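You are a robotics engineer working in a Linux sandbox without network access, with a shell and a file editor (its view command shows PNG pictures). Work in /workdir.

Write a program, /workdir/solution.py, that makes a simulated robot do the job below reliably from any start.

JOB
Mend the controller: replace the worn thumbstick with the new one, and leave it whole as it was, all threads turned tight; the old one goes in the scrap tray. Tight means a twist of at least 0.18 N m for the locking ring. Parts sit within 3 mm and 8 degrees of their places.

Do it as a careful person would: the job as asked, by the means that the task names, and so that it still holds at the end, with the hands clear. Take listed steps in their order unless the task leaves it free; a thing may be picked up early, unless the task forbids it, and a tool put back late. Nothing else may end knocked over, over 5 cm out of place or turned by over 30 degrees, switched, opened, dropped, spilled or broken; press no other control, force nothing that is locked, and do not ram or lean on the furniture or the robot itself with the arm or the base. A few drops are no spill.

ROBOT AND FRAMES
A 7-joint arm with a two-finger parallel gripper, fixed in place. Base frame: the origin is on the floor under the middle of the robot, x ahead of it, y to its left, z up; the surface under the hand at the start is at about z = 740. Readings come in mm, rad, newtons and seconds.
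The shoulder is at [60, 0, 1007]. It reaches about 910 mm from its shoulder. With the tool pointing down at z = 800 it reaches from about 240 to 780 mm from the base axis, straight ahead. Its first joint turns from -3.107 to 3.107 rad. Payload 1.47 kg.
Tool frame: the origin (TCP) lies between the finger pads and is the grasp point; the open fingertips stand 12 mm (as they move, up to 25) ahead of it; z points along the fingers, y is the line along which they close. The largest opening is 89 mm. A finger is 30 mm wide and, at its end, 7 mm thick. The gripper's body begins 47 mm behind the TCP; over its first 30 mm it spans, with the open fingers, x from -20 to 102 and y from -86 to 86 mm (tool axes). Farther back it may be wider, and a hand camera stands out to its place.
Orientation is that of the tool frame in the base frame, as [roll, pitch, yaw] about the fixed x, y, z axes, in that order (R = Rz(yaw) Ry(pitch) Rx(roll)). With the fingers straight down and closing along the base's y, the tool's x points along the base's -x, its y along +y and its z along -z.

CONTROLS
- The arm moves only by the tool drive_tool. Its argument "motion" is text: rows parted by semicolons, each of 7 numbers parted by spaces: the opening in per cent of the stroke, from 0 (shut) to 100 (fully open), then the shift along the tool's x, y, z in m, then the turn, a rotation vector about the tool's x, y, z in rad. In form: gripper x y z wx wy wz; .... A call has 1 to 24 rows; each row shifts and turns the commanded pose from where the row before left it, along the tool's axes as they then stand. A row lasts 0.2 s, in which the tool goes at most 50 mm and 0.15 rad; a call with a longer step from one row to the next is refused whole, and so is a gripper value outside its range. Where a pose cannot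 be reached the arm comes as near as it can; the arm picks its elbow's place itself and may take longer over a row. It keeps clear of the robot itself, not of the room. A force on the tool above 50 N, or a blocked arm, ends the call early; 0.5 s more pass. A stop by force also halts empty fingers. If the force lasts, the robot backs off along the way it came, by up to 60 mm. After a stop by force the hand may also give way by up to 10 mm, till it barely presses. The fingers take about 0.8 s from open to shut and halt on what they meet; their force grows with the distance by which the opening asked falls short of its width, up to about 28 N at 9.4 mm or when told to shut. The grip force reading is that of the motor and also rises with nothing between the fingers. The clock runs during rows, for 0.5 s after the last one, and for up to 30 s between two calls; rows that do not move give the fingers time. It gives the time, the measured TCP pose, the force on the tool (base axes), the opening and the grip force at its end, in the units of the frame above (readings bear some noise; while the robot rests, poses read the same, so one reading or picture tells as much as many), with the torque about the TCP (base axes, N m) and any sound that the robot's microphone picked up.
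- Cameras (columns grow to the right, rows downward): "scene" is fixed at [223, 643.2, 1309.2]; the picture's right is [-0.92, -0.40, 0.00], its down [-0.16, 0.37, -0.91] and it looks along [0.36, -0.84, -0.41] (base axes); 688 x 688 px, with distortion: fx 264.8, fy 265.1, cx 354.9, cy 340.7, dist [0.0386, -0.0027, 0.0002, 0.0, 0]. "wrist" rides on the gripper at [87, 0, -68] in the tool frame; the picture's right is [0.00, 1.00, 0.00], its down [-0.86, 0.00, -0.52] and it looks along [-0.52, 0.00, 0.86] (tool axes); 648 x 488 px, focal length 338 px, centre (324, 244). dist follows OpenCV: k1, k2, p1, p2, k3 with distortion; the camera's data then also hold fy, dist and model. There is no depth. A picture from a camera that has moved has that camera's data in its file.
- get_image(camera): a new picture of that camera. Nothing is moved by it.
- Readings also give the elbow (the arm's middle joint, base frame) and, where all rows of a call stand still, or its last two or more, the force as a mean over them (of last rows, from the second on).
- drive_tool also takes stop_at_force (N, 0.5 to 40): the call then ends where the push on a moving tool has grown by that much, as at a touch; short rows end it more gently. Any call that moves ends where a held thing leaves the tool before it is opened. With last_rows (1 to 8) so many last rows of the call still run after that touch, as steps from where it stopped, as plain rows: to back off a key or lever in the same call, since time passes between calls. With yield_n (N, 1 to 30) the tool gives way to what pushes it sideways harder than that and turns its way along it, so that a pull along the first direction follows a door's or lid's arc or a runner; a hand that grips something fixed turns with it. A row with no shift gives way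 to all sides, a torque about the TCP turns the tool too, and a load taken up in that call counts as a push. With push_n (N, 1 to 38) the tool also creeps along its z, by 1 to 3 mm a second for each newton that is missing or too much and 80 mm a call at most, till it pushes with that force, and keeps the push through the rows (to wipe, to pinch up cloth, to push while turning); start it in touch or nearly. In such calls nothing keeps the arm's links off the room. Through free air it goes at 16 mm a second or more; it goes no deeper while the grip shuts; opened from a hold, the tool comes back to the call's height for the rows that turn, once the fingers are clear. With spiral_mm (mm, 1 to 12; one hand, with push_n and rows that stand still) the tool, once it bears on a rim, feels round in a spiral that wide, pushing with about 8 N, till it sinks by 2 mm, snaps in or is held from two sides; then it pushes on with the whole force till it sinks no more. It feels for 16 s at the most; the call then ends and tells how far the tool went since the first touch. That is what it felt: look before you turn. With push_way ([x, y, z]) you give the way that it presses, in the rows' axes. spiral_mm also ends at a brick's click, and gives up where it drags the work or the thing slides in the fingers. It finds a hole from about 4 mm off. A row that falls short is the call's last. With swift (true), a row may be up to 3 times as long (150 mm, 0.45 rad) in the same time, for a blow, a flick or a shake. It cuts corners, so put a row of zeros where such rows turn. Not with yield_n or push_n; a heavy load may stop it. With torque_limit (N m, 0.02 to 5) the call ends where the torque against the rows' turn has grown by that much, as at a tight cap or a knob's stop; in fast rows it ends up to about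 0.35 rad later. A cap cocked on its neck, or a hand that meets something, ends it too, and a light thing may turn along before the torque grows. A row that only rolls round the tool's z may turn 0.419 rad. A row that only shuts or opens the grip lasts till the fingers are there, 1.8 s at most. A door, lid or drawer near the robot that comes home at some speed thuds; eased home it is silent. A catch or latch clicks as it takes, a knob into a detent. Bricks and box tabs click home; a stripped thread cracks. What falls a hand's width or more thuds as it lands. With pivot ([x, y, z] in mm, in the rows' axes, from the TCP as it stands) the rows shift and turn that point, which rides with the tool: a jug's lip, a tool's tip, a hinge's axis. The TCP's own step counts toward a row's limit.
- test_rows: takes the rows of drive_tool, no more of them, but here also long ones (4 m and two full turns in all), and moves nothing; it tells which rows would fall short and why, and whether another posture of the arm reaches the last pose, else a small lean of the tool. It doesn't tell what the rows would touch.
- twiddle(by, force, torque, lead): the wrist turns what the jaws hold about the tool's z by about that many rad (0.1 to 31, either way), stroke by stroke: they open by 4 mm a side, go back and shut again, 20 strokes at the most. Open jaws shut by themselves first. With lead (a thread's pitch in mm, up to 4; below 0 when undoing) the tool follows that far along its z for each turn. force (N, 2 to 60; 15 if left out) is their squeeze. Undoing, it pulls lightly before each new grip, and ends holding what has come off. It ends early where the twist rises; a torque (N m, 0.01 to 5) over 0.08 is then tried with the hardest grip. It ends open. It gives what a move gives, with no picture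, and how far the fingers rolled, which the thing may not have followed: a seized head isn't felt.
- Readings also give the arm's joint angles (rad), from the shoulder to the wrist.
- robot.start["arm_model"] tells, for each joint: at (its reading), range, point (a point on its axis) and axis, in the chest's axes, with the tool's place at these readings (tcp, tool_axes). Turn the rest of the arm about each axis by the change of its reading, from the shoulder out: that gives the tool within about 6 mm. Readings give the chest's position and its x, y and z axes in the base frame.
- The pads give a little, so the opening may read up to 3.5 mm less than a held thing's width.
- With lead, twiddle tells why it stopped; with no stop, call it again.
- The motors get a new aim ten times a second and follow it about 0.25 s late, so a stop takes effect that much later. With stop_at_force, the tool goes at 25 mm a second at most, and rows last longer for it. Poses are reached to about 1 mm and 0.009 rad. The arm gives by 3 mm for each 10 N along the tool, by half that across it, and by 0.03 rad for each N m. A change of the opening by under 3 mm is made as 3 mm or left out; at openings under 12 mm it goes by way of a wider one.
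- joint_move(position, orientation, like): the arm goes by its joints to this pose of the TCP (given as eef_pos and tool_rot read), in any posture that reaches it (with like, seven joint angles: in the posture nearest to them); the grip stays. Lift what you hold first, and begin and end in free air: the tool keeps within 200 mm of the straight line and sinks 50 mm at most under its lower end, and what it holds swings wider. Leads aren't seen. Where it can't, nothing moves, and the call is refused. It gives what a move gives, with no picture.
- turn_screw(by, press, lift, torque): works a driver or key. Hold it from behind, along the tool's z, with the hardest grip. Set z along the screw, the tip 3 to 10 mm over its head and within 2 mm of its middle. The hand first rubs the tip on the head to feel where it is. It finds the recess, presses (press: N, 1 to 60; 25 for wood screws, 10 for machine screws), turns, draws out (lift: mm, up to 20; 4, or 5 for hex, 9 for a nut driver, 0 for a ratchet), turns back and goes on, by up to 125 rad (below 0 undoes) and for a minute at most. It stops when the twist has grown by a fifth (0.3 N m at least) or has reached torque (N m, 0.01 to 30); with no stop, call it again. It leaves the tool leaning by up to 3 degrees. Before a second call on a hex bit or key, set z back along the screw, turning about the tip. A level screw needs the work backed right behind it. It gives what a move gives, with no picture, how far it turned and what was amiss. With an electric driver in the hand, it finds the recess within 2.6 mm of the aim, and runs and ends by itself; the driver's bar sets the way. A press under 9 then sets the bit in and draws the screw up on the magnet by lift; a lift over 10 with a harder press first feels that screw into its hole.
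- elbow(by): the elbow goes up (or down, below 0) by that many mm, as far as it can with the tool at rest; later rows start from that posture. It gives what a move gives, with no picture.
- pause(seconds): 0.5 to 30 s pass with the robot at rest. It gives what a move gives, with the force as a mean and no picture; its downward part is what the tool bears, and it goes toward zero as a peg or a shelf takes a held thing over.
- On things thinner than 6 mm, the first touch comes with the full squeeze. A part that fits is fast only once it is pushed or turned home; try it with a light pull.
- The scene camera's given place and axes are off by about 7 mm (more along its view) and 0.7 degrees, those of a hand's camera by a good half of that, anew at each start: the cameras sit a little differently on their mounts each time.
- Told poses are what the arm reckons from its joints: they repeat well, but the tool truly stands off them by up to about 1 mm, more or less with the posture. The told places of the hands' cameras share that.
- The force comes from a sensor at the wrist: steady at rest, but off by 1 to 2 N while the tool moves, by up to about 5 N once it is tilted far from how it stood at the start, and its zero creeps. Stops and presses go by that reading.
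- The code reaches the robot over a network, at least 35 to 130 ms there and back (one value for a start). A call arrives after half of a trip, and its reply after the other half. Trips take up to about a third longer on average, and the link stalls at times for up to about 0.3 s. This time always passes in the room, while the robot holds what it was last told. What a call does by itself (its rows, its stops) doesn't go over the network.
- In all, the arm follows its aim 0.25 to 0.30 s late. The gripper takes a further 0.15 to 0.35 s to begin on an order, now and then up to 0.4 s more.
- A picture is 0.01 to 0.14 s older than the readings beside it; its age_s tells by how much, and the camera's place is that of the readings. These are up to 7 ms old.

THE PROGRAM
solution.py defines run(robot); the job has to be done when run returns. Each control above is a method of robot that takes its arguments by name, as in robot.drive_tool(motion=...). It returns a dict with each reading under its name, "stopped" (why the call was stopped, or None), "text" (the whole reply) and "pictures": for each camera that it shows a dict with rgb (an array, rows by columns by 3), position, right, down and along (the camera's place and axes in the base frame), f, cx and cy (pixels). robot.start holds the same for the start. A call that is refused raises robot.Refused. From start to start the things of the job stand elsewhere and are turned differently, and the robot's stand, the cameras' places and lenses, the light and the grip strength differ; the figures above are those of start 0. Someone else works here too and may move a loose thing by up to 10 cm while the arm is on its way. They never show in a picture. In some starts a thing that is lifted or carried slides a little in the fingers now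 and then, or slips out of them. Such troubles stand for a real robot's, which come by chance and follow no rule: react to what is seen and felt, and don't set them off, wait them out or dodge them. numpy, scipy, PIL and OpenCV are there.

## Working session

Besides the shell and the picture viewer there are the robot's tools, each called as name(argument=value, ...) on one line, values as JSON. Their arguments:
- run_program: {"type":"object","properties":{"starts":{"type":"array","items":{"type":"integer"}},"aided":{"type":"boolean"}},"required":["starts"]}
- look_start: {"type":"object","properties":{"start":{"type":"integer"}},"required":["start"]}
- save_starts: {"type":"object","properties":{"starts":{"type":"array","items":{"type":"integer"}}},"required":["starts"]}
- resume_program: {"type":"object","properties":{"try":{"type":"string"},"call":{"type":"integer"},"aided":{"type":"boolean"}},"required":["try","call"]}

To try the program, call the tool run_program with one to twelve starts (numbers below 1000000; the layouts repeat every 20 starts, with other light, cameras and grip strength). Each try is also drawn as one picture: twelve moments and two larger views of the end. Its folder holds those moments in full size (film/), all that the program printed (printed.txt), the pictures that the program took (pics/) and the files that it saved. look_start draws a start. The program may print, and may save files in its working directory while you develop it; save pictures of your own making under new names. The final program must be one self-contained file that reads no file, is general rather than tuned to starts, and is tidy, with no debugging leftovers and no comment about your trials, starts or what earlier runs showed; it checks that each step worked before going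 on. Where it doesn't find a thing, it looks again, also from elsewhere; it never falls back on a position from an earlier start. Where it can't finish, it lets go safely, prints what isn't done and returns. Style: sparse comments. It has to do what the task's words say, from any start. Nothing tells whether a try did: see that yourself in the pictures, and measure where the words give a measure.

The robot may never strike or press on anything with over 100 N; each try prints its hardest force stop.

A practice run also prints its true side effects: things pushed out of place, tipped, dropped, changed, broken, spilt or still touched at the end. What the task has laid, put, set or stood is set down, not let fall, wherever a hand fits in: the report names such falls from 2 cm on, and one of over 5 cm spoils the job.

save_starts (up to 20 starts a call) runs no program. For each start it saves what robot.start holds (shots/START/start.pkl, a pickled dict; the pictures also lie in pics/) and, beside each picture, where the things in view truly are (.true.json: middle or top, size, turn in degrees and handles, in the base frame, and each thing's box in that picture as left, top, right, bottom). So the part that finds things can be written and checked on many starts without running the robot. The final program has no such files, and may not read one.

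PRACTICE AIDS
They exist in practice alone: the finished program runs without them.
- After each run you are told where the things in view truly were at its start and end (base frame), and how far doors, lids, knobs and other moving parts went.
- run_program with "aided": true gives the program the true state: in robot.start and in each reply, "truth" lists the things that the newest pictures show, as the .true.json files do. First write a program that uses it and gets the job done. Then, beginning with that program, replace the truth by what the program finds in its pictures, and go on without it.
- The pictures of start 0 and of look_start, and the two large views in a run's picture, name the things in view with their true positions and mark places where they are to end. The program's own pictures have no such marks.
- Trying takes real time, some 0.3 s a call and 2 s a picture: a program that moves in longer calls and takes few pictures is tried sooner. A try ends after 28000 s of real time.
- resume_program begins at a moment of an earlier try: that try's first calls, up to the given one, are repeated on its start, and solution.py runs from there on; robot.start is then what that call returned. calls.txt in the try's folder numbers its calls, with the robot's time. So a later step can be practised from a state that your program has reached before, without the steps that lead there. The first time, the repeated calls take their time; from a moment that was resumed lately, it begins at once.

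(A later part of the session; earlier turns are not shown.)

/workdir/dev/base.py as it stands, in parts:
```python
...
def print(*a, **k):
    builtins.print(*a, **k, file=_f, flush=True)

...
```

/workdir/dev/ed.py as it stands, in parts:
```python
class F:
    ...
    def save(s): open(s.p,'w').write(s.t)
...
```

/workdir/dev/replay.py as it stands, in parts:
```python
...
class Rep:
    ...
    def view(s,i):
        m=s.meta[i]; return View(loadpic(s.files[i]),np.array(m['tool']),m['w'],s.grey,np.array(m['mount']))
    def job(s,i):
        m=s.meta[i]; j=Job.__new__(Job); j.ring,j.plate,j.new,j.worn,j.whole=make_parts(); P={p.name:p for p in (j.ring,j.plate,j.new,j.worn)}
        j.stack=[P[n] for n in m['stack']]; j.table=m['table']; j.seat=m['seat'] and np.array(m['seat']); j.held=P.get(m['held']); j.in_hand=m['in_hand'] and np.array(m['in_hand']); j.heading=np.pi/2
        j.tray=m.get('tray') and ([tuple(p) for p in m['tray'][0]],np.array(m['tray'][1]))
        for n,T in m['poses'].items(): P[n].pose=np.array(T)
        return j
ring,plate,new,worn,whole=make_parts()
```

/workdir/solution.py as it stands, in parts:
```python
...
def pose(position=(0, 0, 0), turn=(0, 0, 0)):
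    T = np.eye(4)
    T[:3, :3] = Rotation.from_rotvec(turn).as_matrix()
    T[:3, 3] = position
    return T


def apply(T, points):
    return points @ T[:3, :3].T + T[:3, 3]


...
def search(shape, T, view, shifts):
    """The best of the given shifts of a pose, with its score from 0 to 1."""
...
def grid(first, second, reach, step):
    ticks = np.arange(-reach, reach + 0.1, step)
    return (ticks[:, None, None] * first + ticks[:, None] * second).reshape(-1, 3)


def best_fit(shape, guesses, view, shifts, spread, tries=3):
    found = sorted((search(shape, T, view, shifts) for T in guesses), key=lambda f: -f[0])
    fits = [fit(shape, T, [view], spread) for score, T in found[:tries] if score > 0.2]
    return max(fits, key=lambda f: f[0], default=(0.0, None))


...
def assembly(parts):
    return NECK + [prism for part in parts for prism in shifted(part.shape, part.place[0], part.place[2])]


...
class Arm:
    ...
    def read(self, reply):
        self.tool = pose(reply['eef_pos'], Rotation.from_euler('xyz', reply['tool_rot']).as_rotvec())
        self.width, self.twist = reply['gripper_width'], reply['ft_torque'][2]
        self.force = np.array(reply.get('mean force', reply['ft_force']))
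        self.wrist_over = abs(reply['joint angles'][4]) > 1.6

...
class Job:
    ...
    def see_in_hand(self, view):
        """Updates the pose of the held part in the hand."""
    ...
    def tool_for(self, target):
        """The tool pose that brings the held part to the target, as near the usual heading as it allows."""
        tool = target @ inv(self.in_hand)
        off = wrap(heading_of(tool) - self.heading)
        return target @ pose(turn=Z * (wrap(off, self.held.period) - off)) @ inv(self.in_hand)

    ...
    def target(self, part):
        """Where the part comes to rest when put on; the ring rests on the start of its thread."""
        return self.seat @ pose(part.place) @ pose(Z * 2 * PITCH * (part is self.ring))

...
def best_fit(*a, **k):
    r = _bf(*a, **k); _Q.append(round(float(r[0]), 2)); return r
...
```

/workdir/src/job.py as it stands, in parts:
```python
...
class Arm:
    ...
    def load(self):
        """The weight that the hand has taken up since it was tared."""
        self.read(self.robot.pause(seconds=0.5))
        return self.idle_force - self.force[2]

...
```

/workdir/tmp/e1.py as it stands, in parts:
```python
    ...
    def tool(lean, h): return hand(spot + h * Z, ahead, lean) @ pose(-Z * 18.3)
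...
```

```bash
cd /workdir && sed -n '/^INSERT locking ring/,$p' runs/042_start314/log.txt | cut -c1-185 | head -110
```

```text
INSERT locking ring
   #167 t273 [553.2, 327.4, 852.7] [-3.141, 0.005, 1.587] e [-1.1 -0.2  0.6] F [0.0, 0.0, -0.3] T [0.01, 0.0, 0.0] w 56.3 q [ 0.6  0.5 -0.   1.7  0.   1.  -1. ] 
   #168 t275 [673.3, 163.8, 855.2] [3.14, 0.003, 1.587] e [-0.5 -0.   1.1] F [-0.4, 0.1, -0.2] T [-0.01, -0.06, 0.0] w 56.3 q [ 0.3  0.7 -0.   1.4  0.   1.1 -1.3] 
   #169 pic 30
  see_in_hand True [0.79] (array([1. , 0.2, 1. ]), array([0.3, 0.9]), 'ERR [ 0.6  0.7 -0.1] yaw 0.0 tilt 0.9/0')
  see_controller True [0.74] ('[672.4 198.2 770.1] y-0.1 t0.0', [636.0, 199.0, 763.0], -90.0)
   #170 t276 [672.1, 196.2, 853.9] [3.124, -0.002, 1.583] e [ 0.2 -0.8  1.8] F [-0.2, -0.2, 0.1] T [0.03, -0.03, 0.01] w 56.3 q [ 0.4  0.7 -0.1  1.4  0.   1.  -1.3] 
   #171 t277 [671.8, 197.2, 823.2] [3.124, -0.002, 1.585] e [-0.1  0.1  1.6] F [0.1, 0.2, 0.2] T [-0.02, 0.01, 0.0] w 56.3 q [ 0.4  0.7 -0.1  1.4  0.   1.  -1.3] 
   #172 pic 31
  see_in_hand True [0.97] (array([1.2, 0.5, 1.3]), array([-0.1,  0.8]), 'ERR [ 0.6  0.5 -0.3] yaw 0.0 tilt 0.3/1')
FEEL_IN
   #173 t279 [672.2, 197.3, 815.6] [3.124, -0.002, 1.585] e [ 0.5  0.3 -0.2] F [-0.2, 0.0, 0.3] T [0.0, -0.03, 0.0] w 56.3 q [ 0.4  0.7 -0.1  1.4  0.   1.  -1.3] stop_at_force=3.0 
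   #174 t281 [671.8, 196.7, 809.7] [3.129, 0.005, 1.59] e [ 0.1 -0.3 -0.2] F [0.0, 0.0, 0.3] T [0.0, 0.0, 0.0] w 56.3 q [ 0.4  0.8 -0.1  1.4  0.   1.  -1.3] stop_at_force=3.0 
   #175 t283 [671.0, 196.9, 807.0] [3.129, 0.005, 1.59] e [-0.7 -0.1  9.2] F [-0.1, 0.0, 0.6] T [0.01, -0.01, 0.01] w 56.3 q [ 0.4  0.8 -0.1  1.4  0.   1.  -1.3] stop_at_force=3.0 STOP 
   #176 t284 [672.4, 197.0, 810.1] [3.126, -0.002, 1.59] e [-0.1  0.1 -0.4] F [-0.4, 0.1, -0.3] T [-0.01, -0.05, -0.01] w 56.3 q [ 0.4  0.7 -0.1  1.4  0.   0.9 -1.3] stop_at_force=3.0 
   #177 t285 [672.7, 197.1, 808.9] [3.129, 0.005, 1.581] e [0.3 0.1 0.4] F [0.0, -0.3, 0.1] T [0.05, -0.01, 0.0] w 56.3 q [ 0.4  0.8 -0.1  1.4  0.   1.  -1.3] stop_at_force=3.0 
   #178 t287 [673.0, 197.1, 806.5] [3.13, 0.004, 1.588] e [0.6 0.1 8.6] F [-0.4, 0.0, -0.2] T [0.0, -0.06, 0.0] w 56.3 q [ 0.4  0.8 -0.1  1.4  0.   1.  -1.3] stop_at_force=3.0 STOP stop
   #179 t288 [670.9, 197.8, 811.1] [3.128, 0.002, 1.587] e [-0.7 -0.2  1.1] F [-0.3, 0.0, -0.1] T [0.01, -0.04, 0.0] w 56.3 q [ 0.4  0.7 -0.1  1.4  0.   1.  -1.3] stop_at_force=3.0 
   #180 t290 [672.1, 198.1, 807.0] [3.13, 0.003, 1.588] e [ 0.5  0.1 -1. ] F [-0.2, 0.2, -0.1] T [-0.02, -0.04, 0.0] w 56.3 q [ 0.4  0.8 -0.1  1.4  0.   1.  -1.3] stop_at_force=3.0 
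   #181 t291 [672.3, 198.1, 806.7] [3.122, -0.003, 1.588] e [0.6 0.1 8.8] F [-0.2, -0.1, 0.9] T [0.02, -0.03, 0.0] w 56.3 q [ 0.4  0.8 -0.1  1.4  0.   0.9 -1.3] stop_at_force=3.0 STOP s
   #182 t293 [671.4, 195.9, 809.9] [3.129, 0.004, 1.589] e [-0.6 -0.1 -0.3] F [-0.3, 0.1, 0.1] T [-0.01, -0.04, -0.01] w 56.3 q [ 0.4  0.7 -0.1  1.4  0.   1.  -1.3] stop_at_force=3.0 
   #183 t294 [671.5, 196.0, 808.4] [3.129, 0.004, 1.589] e [-0.4 -0.   0.2] F [-0.4, 0.0, 0.0] T [0.0, -0.06, 0.0] w 56.3 q [ 0.4  0.7 -0.1  1.4  0.   1.  -1.3] stop_at_force=3.0 
   #184 t295 [672.1, 196.4, 806.5] [3.129, 0.004, 1.589] e [0.2 0.4 8.7] F [-0.5, -0.1, 0.3] T [0.02, -0.04, 0.01] w 56.3 q [ 0.4  0.8 -0.1  1.4  0.   1.  -1.3] stop_at_force=3.0 STOP s
   #185 t297 [670.6, 197.7, 810.2] [3.124, -0.003, 1.578] e [-0.3 -0.3  0.2] F [-0.2, 0.2, 0.0] T [-0.03, -0.02, 0.0] w 56.3 q [ 0.4  0.7 -0.1  1.4  0.   0.9 -1.3] stop_at_force=3.0 
   #186 t298 [671.6, 197.9, 808.4] [3.129, 0.003, 1.586] e [ 0.7 -0.1  0.4] F [-0.5, -0.1, 0.0] T [0.02, -0.06, 0.01] w 56.3 q [ 0.4  0.8 -0.1  1.4  0.   1.  -1.3] stop_at_force=3.0 
   #187 t299 [672.0, 197.9, 806.8] [3.129, 0.003, 1.586] e [ 1.1 -0.1  8.9] F [-0.5, 0.1, 0.7] T [0.0, -0.05, 0.01] w 56.3 q [ 0.4  0.8 -0.1  1.4  0.   1.  -1.3] stop_at_force=3.0 STOP 
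 = feel_in False
   #188 t300 [670.8, 196.9, 821.6] [3.129, 0.003, 1.586] e [-0.9 -0.  -0.2] F [-0.3, -0.3, -0.1] T [0.05, -0.05, 0.01] w 56.3 q [ 0.4  0.7 -0.   1.4  0.   1.  -1.3] 
   #189 pic 32
  see_in_hand True [0.95] (array([1. , 0.3, 1.1]), array([-0.8,  0.9]), 'ERR [0.4 0.9 0.2] yaw 0.0 tilt 0.7/1')
FEEL_IN
   #190 t302 [672.1, 197.2, 816.1] [3.116, 0.014, 1.595] e [ 0.3 -0.2  0.4] F [-0.7, -0.1, 0.1] T [0.02, -0.1, 0.01] w 56.3 q [ 0.4  0.7 -0.1  1.4  0.   1.  -1.3] stop_at_force=3.0 
   #191 t304 [672.1, 197.4, 809.7] [3.126, 0.016, 1.586] e [ 0.3 -0.   0. ] F [-0.5, 0.0, 0.2] T [0.01, -0.08, 0.0] w 56.3 q [ 0.4  0.8 -0.1  1.4  0.   1.  -1.3] stop_at_force=3.0 
   #192 t306 [672.0, 197.4, 806.7] [3.128, 0.016, 1.586] e [ 0.2 -0.   9. ] F [-0.6, 0.0, 0.7] T [0.0, -0.06, 0.01] w 56.3 q [ 0.4  0.8 -0.1  1.4  0.   1.  -1.3] stop_at_force=3.0 STOP 
   #193 t308 [670.3, 197.1, 810.3] [3.126, 0.016, 1.586] e [-0.2 -0.3  0.1] F [-0.2, 0.3, 0.3] T [-0.04, -0.03, 0.0] w 56.3 q [ 0.4  0.7 -0.1  1.4  0.   1.  -1.3] stop_at_force=3.0 
   #194 t309 [671.1, 198.1, 808.0] [3.126, 0.016, 1.586] e [ 0.6  0.7 -0.2] F [-0.3, 0.0, 0.2] T [0.01, -0.04, 0.01] w 56.3 q [ 0.4  0.8 -0.1  1.4  0.   1.  -1.3] stop_at_force=3.0 
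   #195 t310 [670.5, 197.5, 806.9] [3.126, 0.016, 1.586] e [-0.1  0.1  9.2] F [-0.5, 0.0, 0.9] T [-0.02, -0.04, 0.0] w 56.3 q [ 0.4  0.8 -0.1  1.4  0.   1.  -1.3] stop_at_force=3.0 STOP
   #196 t312 [671.6, 195.9, 810.2] [3.126, 0.016, 1.586] e [-0.5  0.  -0.3] F [-0.3, -0.1, -0.2] T [0.03, -0.05, 0.01] w 56.3 q [ 0.4  0.7 -0.1  1.4  0.   1.  -1.3] stop_at_force=3.0 
   #197 t313 [671.7, 195.9, 807.6] [3.128, 0.016, 1.586] e [-0.3  0.  -0.8] F [-0.3, 0.1, 0.0] T [-0.01, -0.05, 0.01] w 56.3 q [ 0.4  0.8 -0.1  1.4  0.   1.  -1.3] stop_at_force=3.0 
   #198 t315 [672.0, 196.0, 806.8] [3.126, 0.014, 1.588] e [-0.   0.1  9.1] F [0.0, 0.3, 0.0] T [-0.05, -0.01, 0.0] w 56.3 q [ 0.4  0.8 -0.   1.4  0.   1.  -1.3] stop_at_force=3.0 STOP 
   #199 t316 [672.7, 198.5, 810.0] [3.126, 0.012, 1.588] e [ 0.6 -0.4 -0.3] F [-0.3, 0.0, -0.2] T [0.0, -0.05, 0.0] w 56.3 q [ 0.4  0.8 -0.   1.4  0.   1.  -1.3] stop_at_force=3.0 
   #200 t317 [671.5, 198.9, 808.7] [3.126, 0.012, 1.588] e [-0.5  0.   0.4] F [-0.6, 0.0, -0.1] T [0.01, -0.09, 0.01] w 56.3 q [ 0.4  0.8 -0.   1.4  0.   1.  -1.3] stop_at_force=3.0 
   #201 t319 [672.2, 199.0, 807.3] [3.126, 0.014, 1.588] e [0.1 0.1 9.6] F [-0.7, -0.1, 0.3] T [0.0, -0.07, 0.0] w 56.3 q [ 0.4  0.8 -0.   1.4  0.   1.  -1.3] stop_at_force=3.0 STOP sto
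   #202 t320 [673.4, 197.6, 810.3] [3.126, 0.012, 1.588] e [-0.2  0.2 -0.5] F [-0.4, 0.4, -0.2] T [-0.06, -0.06, 0.0] w 56.3 q [ 0.4  0.8 -0.   1.4  0.   1.  -1.3] stop_at_force=3.0 
   #203 t321 [673.4, 197.4, 809.0] [3.126, 0.012, 1.588] e [-0.1  0.   0.2] F [-0.4, 0.0, -0.2] T [0.01, -0.05, 0.0] w 56.3 q [ 0.4  0.8 -0.   1.4  0.   1.  -1.3] stop_at_force=3.0 
   #204 t323 [673.6, 196.9, 806.3] [3.126, 0.014, 1.589] e [ 0.  -0.5  8.6] F [-0.6, 0.2, 0.0] T [-0.02, -0.1, 0.0] w 56.3 q [ 0.3  0.8 -0.   1.4  0.   1.  -1.3] stop_at_force=3.0 STOP 
 = feel_in False
   #205 t324 [671.5, 198.1, 822.3] [3.119, 0.019, 1.588] e [-0.4  0.7  0.6] F [-0.6, 0.2, 0.0] T [-0.02, -0.09, 0.0] w 56.3 q [ 0.4  0.7 -0.   1.4  0.   1.  -1.3] 
   #206 pic 33
  see_in_hand True [0.97] (array([0.9, 0.2, 0.9]), array([-2.7,  1. ]), 'ERR [0.1 0.6 0.1] yaw 0.0 tilt 1.6/2')
FEEL_IN
   #207 t326 [672.2, 197.8, 814.6] [3.13, 0.045, 1.58] e [ 0.4 -0.4 -0.9] F [-0.4, 0.2, 0.0] T [-0.02, -0.06, 0.01] w 56.3 q [ 0.4  0.8 -0.1  1.4 -0.   1.  -1.2] stop_at_force=3.0 
   #208 t328 [671.6, 197.9, 809.6] [3.122, 0.051, 1.586] e [-0.3 -0.3  0.1] F [-0.2, 0.2, 0.2] T [-0.04, -0.03, 0.01] w 56.3 q [ 0.4  0.8 -0.1  1.4 -0.   1.  -1.2] stop_at_force=3.0 
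   #209 t330 [671.7, 198.0, 806.8] [3.119, 0.045, 1.587] e [-0.1 -0.2  9.3] F [-0.7, 0.3, 0.3] T [-0.04, -0.08, 0.01] w 56.3 q [ 0.4  0.8 -0.1  1.4 -0.   1.  -1.3] stop_at_force=3.0 STO
   #210 t331 [672.5, 199.1, 810.1] [3.129, 0.045, 1.587] e [-0.4 -0.1 -0.2] F [-0.3, 0.1, 0.0] T [-0.01, -0.04, 0.01] w 56.3 q [ 0.4  0.8 -0.1  1.4 -0.   1.  -1.3] stop_at_force=3.0 
   #211 t332 [673.0, 199.3, 808.6] [3.122, 0.05, 1.586] e [0.2 0.1 0.3] F [-0.2, -0.2, 0.2] T [0.03, -0.04, 0.01] w 56.3 q [ 0.4  0.8 -0.1  1.4 -0.   1.  -1.2] stop_at_force=3.0 
   #212 t334 [673.6, 199.5, 806.7] [3.124, 0.052, 1.587] e [0.7 0.3 9.2] F [-0.5, 0.1, -0.4] T [-0.01, -0.07, 0.01] w 56.3 q [ 0.4  0.8 -0.1  1.4 -0.   1.  -1.2] stop_at_force=3.0 STOP 
   #213 t336 [670.6, 199.3, 810.3] [3.124, 0.038, 1.586] e [-0.5 -0.1  0.1] F [-0.2, 0.2, -0.1] T [-0.02, -0.03, 0.0] w 56.3 q [ 0.4  0.8 -0.1  1.4 -0.   1.  -1.3] stop_at_force=3.0 
   #214 t337 [671.2, 200.4, 807.8] [3.122, 0.051, 1.587] e [ 0.1  1.  -0.4] F [-0.1, 0.1, 0.1] T [0.0, -0.02, 0.0] w 56.3 q [ 0.4  0.8 -0.1  1.4 -0.   1.  -1.2] stop_at_force=3.0 
   #215 t338 [671.4, 199.5, 806.8] [3.122, 0.051, 1.587] e [0.3 0.  9.3] F [-0.6, 0.1, 0.6] T [-0.01, -0.05, 0.02] w 56.3 q [ 0.4  0.8 -0.1  1.4 -0.   1.  -1.2] stop_at_force=3.0 STOP s
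   #216 t340 [672.5, 196.9, 810.3] [3.129, 0.046, 1.587] e [-0.6 -0.3  0. ] F [-0.6, 0.2, -0.3] T [-0.03, -0.09, 0.01] w 56.3 q [ 0.4  0.8 -0.1  1.4 -0.   1.  -1.3] stop_at_force=3.0 
   #217 t341 [673.8, 197.4, 808.3] [3.117, 0.043, 1.587] e [0.7 0.2 0. ] F [-0.4, 0.2, -0.1] T [-0.03, -0.06, 0.01] w 56.3 q [ 0.4  0.8 -0.1  1.4 -0.   1.  -1.3] stop_at_force=3.0 
   #218 t343 [674.0, 197.5, 807.4] [3.117, 0.043, 1.587] e [0.9 0.3 9.9] F [-0.8, 0.0, 0.5] T [0.0, -0.09, 0.02] w 56.3 q [ 0.4  0.8 -0.1  1.4 -0.   1.  -1.3] stop_at_force=3.0 STOP sto
   #219 t344 [671.1, 196.0, 810.6] [3.122, 0.051, 1.586] e [-0.5 -0.4 -0.3] F [0.1, 0.6, -0.1] T [-0.03, -0.04, -0.01] w 56.3 q [ 0.4  0.8 -0.1  1.4 -0.   1.  -1.2] stop_at_force=3.0 
   #220 t345 [671.8, 197.1, 809.1] [3.131, 0.045, 1.586] e [0.2 0.7 0.2] F [-0.2, 0.1, -0.1] T [-0.02, -0.03, 0.01] w 56.3 q [ 0.4  0.8 -0.1  1.4 -0.   1.  -1.3] stop_at_force=3.0 
   #221 t347 [672.1, 196.9, 806.9] [3.131, 0.045, 1.586] e [0.5 0.4 9.4] F [-0.5, -0.2, 0.5] T [0.01, -0.05, 0.01] w 56.3 q [ 0.4  0.8 -0.   1.4 -0.   1.  -1.3] stop_at_force=3.0 STOP s
 = feel_in False
   #222 t348 [672.1, 197.9, 821.5] [3.124, 0.051, 1.587] e [ 0.2 -0.3  0. ] F [-0.4, 0.5, 0.3] T [-0.06, -0.07, 0.01] w 56.3 q [ 0.4  0.7 -0.1  1.4 -0.   1.  -1.2] 
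PARK locking ring
   #223 t349 [671.1, 197.6, 851.8] [3.119, 0.044, 1.587] e [-0.8 -0.6 -0.3] F [-0.5, 0.2, -0.2] T [-0.03, -0.06, 0.01] w 56.3 q [ 0.4  0.7 -0.   1.4 -0.   1.1 -1.2] 
   #224 t351 [560.8, 65.5, 851.8] [3.136, 0.047, 1.588] e [-0.6 -0.6 -0.3] F [-0.3, 0.0, -0.1] T [0.0, -0.04, 0.01] w 56.3 q [ 0.2  0.3 -0.1  2.1 -0.   0.8 -1.4] 
   #225 t352 [561.1, 66.0, 800.7] [3.135, 0.047, 1.588] e [-0.3 -0.1 -0.3] F [-0.2, 0.0, 0.0] T [0.01, -0.02, 0.0] w 56.3 q [ 0.2  0.4 -0.1  2.1 -0.   0.7 -1.4] 
   #226 pic 34
  see_in_hand True [1.0] (array([1.1, 0.1, 1.2]), array([-2.6,  1.1]), 'ERR [0.3 0.2 0.2] yaw 0.0 tilt 0.8/0')
   #227 t352 [561.5, 66.1, 787.9] [3.137, 0.047, 1.588] e [-0.   0.3 -0.4] F [-0.4, 0.1, 0.0] T [-0.01, -0.06, 0.01] w 56.3 q [ 0.2  0.4 -0.1  2.1 -0.   0.7 -1.4] 
   #228 t357 [561.2, 65.6, 765.3] [3.142, 0.042, 1.588] e [-0.3 -0.2 11.9] F [-0.4, 0.1, 0.4] T [-0.03, -0.04, 0.0] w 56.3 q [ 0.2  0.4 -0.1  2.1 -0.   0.6 -1.4] stop_at_force=3.0 STOP 
   #229 t358 [561.1, 65.6, 765.3] [-3.14, 0.042, 1.588] e [-0.1  0.   0. ] F [-0.22, 0.05, 0.1] T [0.0, -0.03, 0.01] w 70.4 q [ 0.2  0.4 -0.1  2.1 -0.   0.6 -1.4] 
   #230 t359 [561.3, 67.1, 815.4] [3.142, 0.042, 1.588] e [ 0.1 -0.6  0.1] F [-0.6, 0.3, 0.0] T [-0.02, -0.08, 0.01] w 70.7 q [ 0.2  0.3 -0.1  2.1 -0.   0.7 -1.4] 
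   #231 pic 35
  see locking ring True [0.95] ('[560.1  64.6 738.8] y-8.7 t1.2', 'ERR [-0.8 -0.3 -1. ] yaw 0.0 tilt 1.2/0')
 = park True
 = insert False
PICK locking ring
   #232 pic 36
  see locking ring True [0.93] ('[560.5  64.7 739.3] y-8.6 t1.1', 'ERR [-0.4 -0.3 -0.5] yaw 0.0 tilt 1.1/0')
   #233 t360 [560.7, 64.5, 795.4] [3.14, 0.002, 1.583] e [ 0.1 -0.2 -0.5] F [-0.3, 0.0, -0.1] T [-0.01, -0.03, 0.01] w 70.7 q [ 0.2  0.4 -0.   2.1  0.   0.7 -1.5] 
   #234 t363 [560.9, 64.7, 773.7] [3.14, 0.002, 1.583] e [ 0.3  0.  -0.1] F [-0.6, 0.1, 0.3] T [0.0, -0.08, 0.02] w 70.7 q [ 0.2  0.4 -0.   2.1  0.   0.6 -1.5] stop_at_force=4 
   #235 t364 [560.4, 64.8, 763.8] [-3.138, -0.004, 1.592] e [-0.2  0.1  0. ] F [-0.1, -0.2, 0.0] T [0.03, -0.01, 0.0] w 70.4 q [ 0.2  0.4 -0.   2.1  0.   0.6 -1.5] stop_at_force=4 
  reach_down  [] 0.2
   #236 pic 37
  see locking ring True [0.9, 0.89] ('[561.5  66.  739.8] y-3.9 t1.0', 'ERR [ 0.6  1.1 -0. ] yaw 0.0 tilt 1.0/0')
   #237 t366 [560.4, 64.8, 763.9] [-3.138, -0.004, 1.592] e [-0.2  0.1  0.1] F [-0.18, -0.09, 0.16] T [0.03, -0.03, 0.0] w 56.3 q [ 0.2  0.4 -0.   2.1  0.   0.6 -1.5] 
  hold locking ring  [] (array([ 1.5, -0. , -0.7]), 'ERR [0.3 1.4 0.3] yaw 0.0 tilt 1.0/0')
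INSERT locking ring
   #238 t368 [560.1, 64.1, 852.8] [-3.138, -0.004, 1.592] e [-0.5 -0.6  0.7] F [-0.4, -0.3, 0.0] T [0.04, -0.06, 0.0] w 56.3 q [ 0.2  0.3 -0.   2.1  0.   0.8 -1.5] 
   #239 t369 [671.4, 163.2, 854.7] [3.14, -0.003, 1.594] e [-1.6  0.1  0.6] F [-0.5, 0.0, -0.1] T [0.01, -0.08, 0.02] w 56.3 q [ 0.2  0.7  0.   1.4 -0.   1.  -1.3] 
   #240 pic 38
  see_in_hand True [0.74, 0.74] (array([ 1.6,  0.4, -0.6]), array([0.7, 0.8]), 'ERR [-0.2  0.9 -0. ] yaw 0.0 tilt 0.9/0')
  see_controller True [0.64] ('[672.3 198.2 770.1] y-0.5 t0.0', [637.0, 199.0, 763.0], -90.0)
   #241 t370 [671.2, 196.9, 852.6] [3.131, -0.014, 1.593] e [-0.5  0.6  0.5] F [-0.2, -0.1, 0.1] T [0.02, -0.04, 0.0] w 56.3 q [ 0.3  0.7  0.   1.4 -0.   1.  -1.3] 
   #242 t372 [670.4, 196.5, 821.2] [3.13, -0.016, 1.593] e [-1.2  0.2  1.2] F [-0.4, 0.0, 0.4] T [-0.01, -0.06, 0.01] w 56.3 q [ 0.3  0.7 -0.   1.4  0.   1.  -1.3] 
   #243 pic 39
  see_in_hand True [0.97] (array([ 1.2,  0.3, -1. ]), array([0.4, 0.9]), 'ERR [ 0.9  1.  -0.1] yaw 0.0 tilt 0.5/1')
FEEL_IN
   #244 t374 [672.1, 196.4, 813.6] [3.126, -0.009, 1.585] e [ 0.4 -0.4 -0. ] F [-0.4, 0.2, -0.2] T [-0.02, -0.05, 0.0] w 56.3 q [ 0.3  0.7 -0.   1.4  0.   1.  -1.3] stop_at_force=3.0 
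   #245 t376 [671.3, 197.1, 807.3] [3.126, -0.009, 1.585] e [-0.4  0.3 -0.3] F [-0.4, 0.1, 0.1] T [0.0, -0.06, 0.01] w 56.3 q [ 0.3  0.7 -0.   1.4  0.   0.9 -1.3] stop_at_force=3.0 
   #246 t377 [671.8, 197.3, 805.4] [3.126, -0.009, 1.585] e [0.1 0.5 9.8] F [-0.6, -0.2, 0.7] T [0.02, -0.06, 0.01] w 56.3 q [ 0.3  0.8 -0.   1.4  0.   0.9 -1.3] stop_at_force=3.0 STOP 
   #247 t379 [671.7, 196.0, 809.2] [3.121, -0.003, 1.594] e [-0.1 -0.1  0.3] F [-0.2, 0.0, -0.2] T [0.02, -0.03, 0.0] w 56.3 q [ 0.3  0.7 -0.   1.4  0.   0.9 -1.3] stop_at_force=3.0 
   #248 t380 [672.3, 196.6, 806.3] [3.128, -0.009, 1.585] e [ 0.6  0.5 -0.6] F [-0.3, -0.2, 0.0] T [0.03, -0.04, 0.0] w 56.3 q [ 0.3  0.8 -0.   1.4  0.   0.9 -1.3] stop_at_force=3.0 
   #249 t382 [672.2, 196.2, 805.1] [3.124, -0.014, 1.585] e [0.4 0.1 9.5] F [-0.2, 0.1, 0.3] T [0.0, -0.04, 0.01] w 56.3 q [ 0.3  0.7 -0.   1.4  0.   0.9 -1.3] stop_at_force=3.0 STOP st
```

```bash
cd /workdir && sed -n '/^INSERT locking ring/,$p' runs/042_start314/log.txt | tail -n +111 | grep -vE 'stop_at_force=3.0 $' | sed -E 's/ q \[[^]]*\]//; s/stop_at_force=3.0//' | cut -c1-150 | head -75; grep -E "calibrate|see_controller" runs/042_start314/log.txt | cut -c1-150 | head -14
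```

```text
   #252 t386 [670.8, 197.1, 805.4] [3.128, -0.004, 1.59] e [0.1 0.5 9.8] F [-0.4, -0.1, 0.7] T [0.0, -0.05, 0.0] w 56.3  STOP stopped in row 4: touche
   #255 t390 [670.9, 195.6, 805.5] [3.121, -0.01, 1.581] e [-0.1 -0.2  9.9] F [-0.2, -0.2, 0.3] T [0.01, 0.0, 0.01] w 56.3  STOP stopped in row 5: tou
   #258 t395 [673.6, 198.1, 800.3] [3.126, -0.012, 1.59] e [0.7 0.8 4.7] F [0.6, 0.6, 1.0] T [0.05, 0.05, 0.0] w 56.3  STOP stopped in row 10: touch
 = feel_in False
   #259 t396 [670.8, 195.9, 819.4] [3.122, -0.004, 1.59] e [-0.9 -1.  -0.2] F [-0.4, 0.1, -1.2] T [-0.01, -0.09, 0.0] w 56.3 
   #260 pic 40
  see_in_hand True [0.69, 0.69] (array([ 1.5,  0.4, -0.7]), array([-0.1,  0.9]), 'ERR [ 0.5  1.5 -0.2] yaw 0.0 tilt 0.4/1')
FEEL_IN
   #262 t399 [672.6, 197.1, 812.5] [3.128, 0.002, 1.588] e [0.9 0.4 4.6] F [1.2, 0.1, 0.4] T [0.01, 0.06, -0.02] w 56.3  STOP stopped in row 5: touche
   #265 t403 [672.1, 196.1, 813.3] [3.122, -0.003, 1.588] e [ 1.2 -0.4 17.4] F [1.3, 0.3, 0.2] T [-0.03, 0.06, -0.01] w 56.3  STOP stopped in row 5: t
   #268 t408 [670.4, 196.7, 813.8] [3.131, 0.002, 1.587] e [-0.3 -0.5 17.9] F [-0.1, 0.1, 1.7] T [0.01, 0.24, -0.01] w 56.3  STOP stopped in row 6: to
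   #271 t412 [671.4, 198.3, 813.7] [3.131, 0.002, 1.587] e [-0.   0.1 17.8] F [-0.3, -0.1, 0.3] T [0.05, 0.0, -0.01] w 56.3  STOP stopped in row 6: to
   #274 t416 [670.9, 195.3, 812.9] [3.135, -0.002, 1.587] e [ 0.  0. 17.] F [-0.4, 0.1, 0.4] T [0.01, 0.1, 0.0] w 56.3  STOP stopped in row 6: touche
 = feel_in False
   #275 t417 [671.8, 196.5, 818.7] [3.115, 0.003, 1.587] e [ 0.2 -0.2 -1.2] F [-0.5, 0.4, -1.2] T [-0.05, -0.11, 0.0] w 56.3 
   #276 pic 41
  see_in_hand True [0.71, 0.72] (array([ 1.3,  0.3, -0.8]), array([-0.4,  0.9]), 'ERR [0.5 0.8 0.3] yaw 0.0 tilt 0.6/1')
FEEL_IN
   #278 t420 [672.3, 197.1, 812.5] [3.135, 0.01, 1.585] e [0.6 0.2 4.8] F [1.5, 1.0, 0.6] T [-0.03, 0.1, -0.06] w 56.3  STOP stopped in row 6: touche
   #281 t424 [670.8, 196.4, 813.1] [3.135, 0.005, 1.592] e [ 0.3 -0.3 17.4] F [-0.8, 0.0, 2.7] T [-0.02, 0.44, 0.02] w 56.3  STOP stopped in row 6: to
   #282 t425 [670.5, 196.3, 813.2] [3.133, 0.007, 1.591] e [-0.5 -2.1 -3.4] F [-0.4, 0.1, 0.1] T [-0.03, 0.08, 0.01] w 56.3  STOP stopped in row 1: to
   #285 t429 [672.3, 198.3, 812.8] [3.127, 0.01, 1.581] e [ 1.1 -0.2 17. ] F [0.7, 0.3, 0.6] T [0.01, 0.02, -0.03] w 56.3  STOP stopped in row 6: touc
   #288 t434 [673.1, 197.0, 808.2] [3.119, -0.002, 1.588] e [ 0.4  1.6 12.5] F [2.2, 2.2, -2.0] T [0.07, -0.26, -0.07] w 56.3  STOP stopped in row 9: 
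 = feel_in False
   #289 t436 [671.4, 195.4, 820.6] [3.129, 0.016, 1.586] e [-0.4 -1.6  0.8] F [-0.3, 0.0, -1.3] T [0.0, -0.08, 0.0] w 56.3 
PARK locking ring
   #290 t437 [671.7, 195.7, 853.4] [3.129, 0.016, 1.588] e [-0.  -1.3  1.3] F [-0.5, -0.2, -1.6] T [0.04, -0.1, 0.0] w 56.3 
   #291 t438 [561.3, 64.1, 855.1] [-3.133, 0.016, 1.59] e [-0.1 -0.7  3. ] F [-0.6, 0.5, -1.5] T [-0.07, -0.09, 0.0] w 56.3 
   #292 t439 [561.3, 63.1, 803.0] [-3.135, 0.016, 1.59] e [-0.1 -1.7  3.8] F [-0.4, 0.1, -1.1] T [-0.02, -0.07, 0.01] w 56.3 
   #293 pic 42
  see_in_hand True [0.74, 0.74] (array([ 1.4,  0. , -0.8]), array([-0.9,  1.3]), 'ERR [0.2 1.2 0.5] yaw 0.0 tilt 1.7/1')
   #294 t440 [561.7, 63.5, 790.5] [-3.136, 0.028, 1.59] e [ 0.1 -1.4  4. ] F [-1.3, -0.1, 1.8] T [0.06, -0.08, 0.01] w 56.3 
   #295 t441 [561.7, 63.5, 790.5] [-3.136, 0.028, 1.59] e [ 0.1 -1.4 39. ] F [-0.1, 0.2, 0.3] T [0.01, -0.11, 0.0] w 56.3  STOP stopped in row 2: touc
   #296 t443 [561.4, 63.4, 790.2] [-3.136, 0.028, 1.59] e [-0.3 -0.1 -0.3] F [-0.35, -0.03, 0.17] T [0.02, -0.04, 0.0] w 70.7 
   #297 t444 [561.7, 64.7, 840.5] [-3.138, 0.026, 1.59] e [-0.3 -0.2  0. ] F [0.1, 0.0, -0.1] T [0.01, 0.0, 0.0] w 70.7 
   #298 pic 43
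  see locking ring True [0.77] ('[561.2  63.6 767. ] y-1.4 t1.0', 'ERR [0.4 0.6 0.2] yaw 0.0 tilt 1.0/0')
 = park False
 = insert False
PICK locking ring
   #299 pic 44
  see locking ring True [0.77] ('[561.   63.9 767. ] y2.4 t1.0', 'ERR [0.1 0.9 0.2] yaw 0.0 tilt 1.0/0')
   #300 t445 [560.9, 64.3, 823.5] [-3.141, -0.005, 1.582] e [-0.2  0.4  0.1] F [-0.4, 0.5, -0.1] T [-0.06, -0.05, 0.01] w 70.7 
   #301 t447 [560.6, 62.9, 801.4] [3.141, -0.005, 1.59] e [-0.5 -1.   0. ] F [-0.4, 0.2, 0.0] T [-0.03, -0.05, 0.01] w 70.7 stop_at_force=4 
   #302 t449 [561.1, 64.0, 790.7] [-3.137, 0.001, 1.59] e [ 0.   0.2 -0.7] F [-0.5, 0.3, -0.1] T [-0.03, -0.07, 0.01] w 70.7 stop_at_force=4 
  reach_down  [] 0.7
   #303 pic 45
  see locking ring False [0.5] ('[561.   63.9 767. ] y2.4 t1.0', 'ERR [0.1 0.9 0.2] yaw 0.0 tilt 1.0/0')
   #304 t451 [561.4, 63.8, 791.2] [-3.141, 0.007, 1.59] e [ 0.3 -0.  -0.2] F [-0.34, 0.03, 0.25] T [0.02, -0.07, 0.0] w 56.3 
  hold locking ring  [] (array([ 0.2, -0. , -0.2]), 'ERR [0.4 0.9 0.2] yaw 0.0 tilt 1.0/0')
INSERT locking ring
   #305 t452 [561.3, 64.3, 852.4] [-3.141, 0.007, 1.59] e [0.2 0.5 0.3] F [-0.3, 0.1, -1.5] T [-0.02, -0.07, 0.0] w 56.3 
   #306 t454 [673.2, 163.5, 852.4] [-3.141, 0.007, 1.59] e [ 0.3  0.3 -1.7] F [-0.7, -0.1, -1.3] T [0.02, -0.13, 0.01] w 56.3 
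   #307 pic 46
  see_in_hand True [0.56, 0.56] (array([ 0.4,  0.4, -0. ]), array([-0.8,  0.7]), 'ERR [ 0.6  0.8 -0.9] yaw 0.0 tilt 0.9/0')
  see_controller False [0.0] ('[672.3 198.2 770.1] y-0.5 t0.0', [635.0, 165.0, 817.0], -92.0)
   #308 t455 [649.1, 153.8, 854.0] [3.137, 0.004, 1.086] e [ 0.1 -0.1 -0.1] F [-0.1, -0.2, -1.2] T [0.01, -0.03, 0.01] w 56.3 
   #309 pic 47
  see_in_hand True [0.67, 0.67] (array([ 0.3,  0.5, -0.1]), array([-0.3,  0.9]), 'ERR [ 0.7  0.7 -0.1] yaw 0.0 tilt 0.6/0')
  see_controller False [0.0] ('[672.3 198.2 770.1] y-0.5 t0.0', [616.0, 173.0, 818.0], -121.0)
   #310 t458 [701.4, 157.3, 852.7] [-3.14, 0.005, 2.19] e [ 0.2 -0.1 -1.4] F [-0.3, 0.1, -1.4] T [0.01, -0.06, 0.0] w 56.3 
   #311 pic 48
  see_in_hand True [0.73, 0.74] (array([ 0.4,  0.4, -0. ]), array([-0.4,  1.1]), 'ERR [ 0.5  0.8 -0.5] yaw 0.0 tilt 1.2/0')
  see_controller False [0.0] ('[672.3 198.2 770.1] y-0.5 t0.0', [669.0, 137.0, 817.0], -58.0)
PARK locking ring
   #312 t460 [560.7, 65.7, 851.0] [-3.141, 0.012, 1.588] e [-0.6 -0.  -1.1] F [-0.1, 0.3, -1.6] T [-0.04, -0.04, 0.0] w 56.3 
   #313 t461 [561.7, 66.0, 799.9] [3.14, 0.012, 1.59] e [ 0.4  0.3 -0.1] F [-0.4, 0.2, -0.9] T [-0.02, -0.08, 0.0] w 56.3 
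   #314 pic 49
  see_in_hand True [0.73, 0.73] (array([ 0.2,  0.4, -0.2]), array([-0.1,  1.1]), 'ERR [ 0.1  1.  -0.1] yaw 0.0 tilt 1.2/0')
   #315 t462 [563.0, 66.2, 790.6] [-3.14, 0.009, 1.59] e [1.7 0.5 3.7] F [-1.5, 0.1, 6.6] T [-0.08, -0.01, 0.0] w 56.3 
   #316 t463 [563.0, 66.2, 790.6] [-3.138, 0.007, 1.59] e [ 1.7  0.4 38.7] F [-0.6, 0.1, 0.5] T [-0.04, -0.06, 0.0] w 56.3  STOP stopped in row 3: tou
   #317 t464 [561.5, 65.8, 790.7] [-3.138, 0.007, 1.59] e [-1.5 -0.4  0.1] F [-0.25, 0.03, 0.29] T [-0.03, -0.01, 0.01] w 70.7 
   #318 t465 [561.5, 66.3, 840.4] [-3.138, 0.007, 1.59] e [-1.7 -0.3 -0.2] F [-0.5, 0.1, 0.0] T [0.0, -0.07, 0.01] w 70.7 
   #319 pic 50
  see locking ring True [0.76] ('[560.7  65.7 766.9] y2.7 t1.0', 'ERR [-0.2  0.6  0.1] yaw 0.0 tilt 1.0/0')
  calibrate  [0.99, 0.94, 0.97, 0.96] ('[674.5 200.  770.1] y1.3 t0.0', array([ 2.72, -3.99, -1.37]), 'ERR [-0.5  0.   0.1] yaw 1.3 tilt 0.0/0')
  see_controller True [0.84] ('[673.6 200.5 770.1] y2.7 t0.0', [636.0, 199.0, 763.0], -89.0)
  see_controller True [0.8] ('[674.5 200.8 770.1] y2.9 t0.0', [636.0, 199.0, 763.0], -89.0)
  see_controller True [0.75] ('[673.2 200.4 770.1] y1.9 t0.0', [636.0, 199.0, 763.0], -89.0)
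  see_controller True [0.78] ('[674.2 200.5 770.1] y1.8 t0.0', [636.0, 199.0, 763.0], -89.0)
  see_controller True [0.82] ('[673.3 199.1 770.1] y2.2 t0.0', [636.0, 200.0, 763.0], -89.0)
  see_controller True [0.69] ('[673.2 198.8 770.1] y0.5 t0.0', [636.0, 199.0, 763.0], -90.0)
  see_controller True [0.74] ('[672.4 198.2 770.1] y-0.1 t0.0', [636.0, 199.0, 763.0], -90.0)
  see_controller True [0.64] ('[672.3 198.2 770.1] y-0.5 t0.0', [637.0, 199.0, 763.0], -90.0)
  see_controller False [0.0] ('[672.3 198.2 770.1] y-0.5 t0.0', [635.0, 165.0, 817.0], -92.0)
  see_controller False [0.0] ('[672.3 198.2 770.1] y-0.5 t0.0', [616.0, 173.0, 818.0], -121.0)
  see_controller False [0.0] ('[672.3 198.2 770.1] y-0.5 t0.0', [669.0, 137.0, 817.0], -58.0)
  see_controller False [0.0] ('[672.3 198.2 770.1] y-0.5 t0.0', [635.0, 164.0, 816.0], -92.0)
  see_controller False [0.0] ('[672.3 198.2 770.1] y-0.5 t0.0', [616.0, 173.0, 818.0], -121.0)
```

```bash
cd /workdir/dev && cat replay.py && python3 - <<'E'
import json
M=json.load(open('../runs/042_start314/meta.json'))
print(M[31]['truth'][:3])
E
python3 - <<'E'
from PIL import Image
import glob
P=sorted(glob.glob('/workdir/runs/042_start314/pics/*wrist.png'))
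print(len(P),P[31:33])
a=Image.open(P[31]).crop((174,60,474,400)).resize((600,680),Image.LANCZOS); b=Image.open(P[32]).crop((174,60,474,400)).resize((600,680),Image.LANCZOS)
o=Image.new('RGB',(1200,680)); o.paste(a,(0,0)); o.paste(b,(600,0)); o.save('/workdir/tmp/a.png')
E
```

```text
import sys,glob,json,numpy as np,cv2
from data import loadpic,draw,sheet
exec(open('/workdir/src/vision.py').read()+open('/workdir/src/job.py').read())
np.set_printoptions(precision=2,suppress=True,linewidth=180)
class Rep:
    def __init__(s,name):
        s.d='/workdir/runs/'+name; s.meta=json.load(open(s.d+'/meta.json'))
        s.files=sorted(glob.glob(s.d+'/pics/*wrist.png'))[1:]
        s.grey=np.median(loadpic(s.files[0])['rgb'][:300,100:-100].reshape(-1,3),0).astype(np.float32)
    def view(s,i):
        m=s.meta[i]; return View(loadpic(s.files[i]),np.array(m['tool']),m['w'],s.grey,np.array(m['mount']))
    def job(s,i):
        m=s.meta[i]; j=Job.__new__(Job); j.ring,j.plate,j.new,j.worn,j.whole=make_parts(); P={p.name:p for p in (j.ring,j.plate,j.new,j.worn)}
        j.stack=[P[n] for n in m['stack']]; j.table=m['table']; j.seat=m['seat'] and np.array(m['seat']); j.held=P.get(m['held']); j.in_hand=m['in_hand'] and np.array(m['in_hand']); j.heading=np.pi/2
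        j.tray=m.get('tray') and ([tuple(p) for p in m['tray'][0]],np.array(m['tray'][1]))
        for n,T in m['poses'].items(): P[n].pose=np.array(T)
        return j
ring,plate,new,worn,whole=make_parts()
[{'name': 'new thumbstick', 'centre': [679.0, 199.0, 785.0], 'size': [18.0, 18.0, 30.0], 'yaw': -90.0, 'tilt': 0, 'foot_top_z': [770.0, 800.0]}, {'name': 'face plate', 'centre': [673.0, 199.0, 784.0], 'size': [49.0, 49.0, 18.0], 'yaw': -90.0, 'tilt': 0, 'foot_top_z': [775.0, 793.0]}, {'name': 'locking ring', 'centre': [672.0, 198.0, 804.0], 'size': [57.0, 57.0, 13.0], 'yaw': -42.0, 'tilt': 1, 'foot_top_z': [797.0, 811.0]}]
94 ['/workdir/runs/042_start314/pics/201_wrist.png', '/workdir/runs/042_start314/pics/204_wrist.png']
```

View /workdir/tmp/a.png

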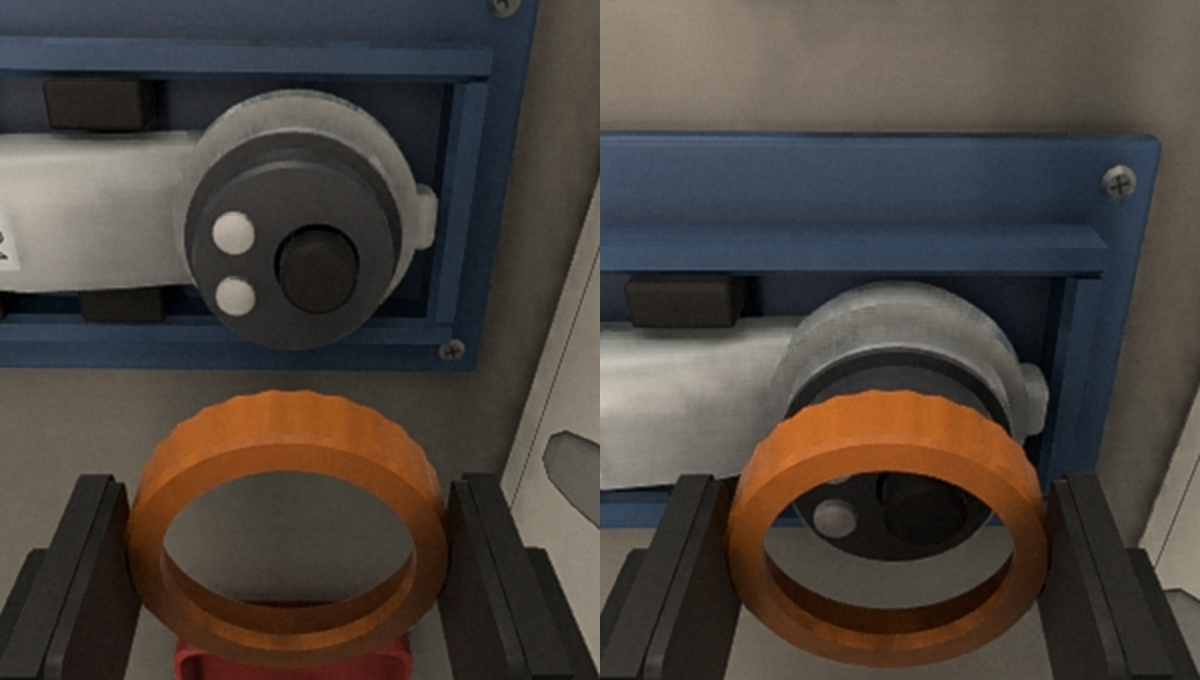

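```bash
cd /workdir
sed -n '/def feel_in/,/def is_seated/p' runs/020_start17/solution.py; cd dev && cat > hover_eval.py <<'E'
from replay import *
from multiprocessing import Pool
import re
def one(d):
    R=Rep(d); out=[]
    L=open(R.d+'/log.txt').read()
    for m in re.finditer(r'pic (\d+)\n  see_in_hand True[^\n]*\nFEEL_IN\n((?:   #[^\n]*\n)*) = feel_in (\w+)',L):
        i=int(m[1])
        if i>=len(R.files): continue
        j=R.job(i); t={x['name']:x for x in R.meta[i]['truth'] or [] if 'centre' in x}
        if j.held is not j.ring or 'face plate' not in t or t['face plate']['centre'][2]>786: continue
        v=R.view(i); j.see_in_hand(v); H=v.tool@j.in_hand; c=apply(H,6.2*Z)[:2]
        true=np.array(t['face plate']['centre'][:2])-t['locking ring']['centre'][:2]
        old=j.seat[:2,3]-c
        q1,T=best_fit(assembly(j.stack),[j.seat],v,grid(X,Y,4,1),[2,2,.1,.001,.001,.03]); a=T[:2,3]-c if q1 else old*np.nan
        v.screens.append((assembly(j.stack[:1]),j.seat))
        q2,T=best_fit(j.plate.shape,[j.seat@pose(j.plate.place)],v,grid(X,Y,4,1),[2,2,.1,.001,.001,.03]); b=T[:2,3]-c if q2 else old*np.nan
        rows=[l for l in m[2].split('\n') if 'STOP' in l]
        P=np.array([[float(x) for x in re.search(r'\[([^\]]*)\]',l)[1].split(',')] for l in rows]).reshape(-1,3)
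        out.append((d,i,true,old,a,b,q1,q2,P-[*v.tool[:2,3],j.tool_for(j.target(j.ring))[2,3]],m[3]))
    return out
if __name__=='__main__':
    D=[d.split('/')[-1] for p in sys.argv[1:] for d in sorted(glob.glob('/workdir/runs/%s_start*'%p))]
    O=sum(Pool(8).map(one,D),[])
    import pickle; pickle.dump(O,open('hover.pkl','wb'))
    for k,n in ((3,'old'),(4,'assembly'),(5,'plate')):
        E=np.array([o[k]-o[2] for o in O]); print(n,len(E),np.nanmean(E,0),np.nanstd(E,0),np.nanmax(abs(E),0))
    print(np.percentile([o[6] for o in O],[0,10,50]),np.percentile([o[7] for o in O],[0,10,50]))
E
export OMP_NUM_THREADS=1 OPENBLAS_NUM_THREADS=1; python3 hover_eval.py 033 034 041 042
```

```text
old 52 [-0.07 -0.36] [0.84 0.75] [2.72 2.17]
assembly 52 [ 0.02 -0.12] [0.46 0.49] [1.06 1.69]
plate 52 [ 0.09 -0.1 ] [0.47 0.49] [1.04 1.7 ]
[0.67 0.75 0.83] [0.71 0.81 0.88]
```

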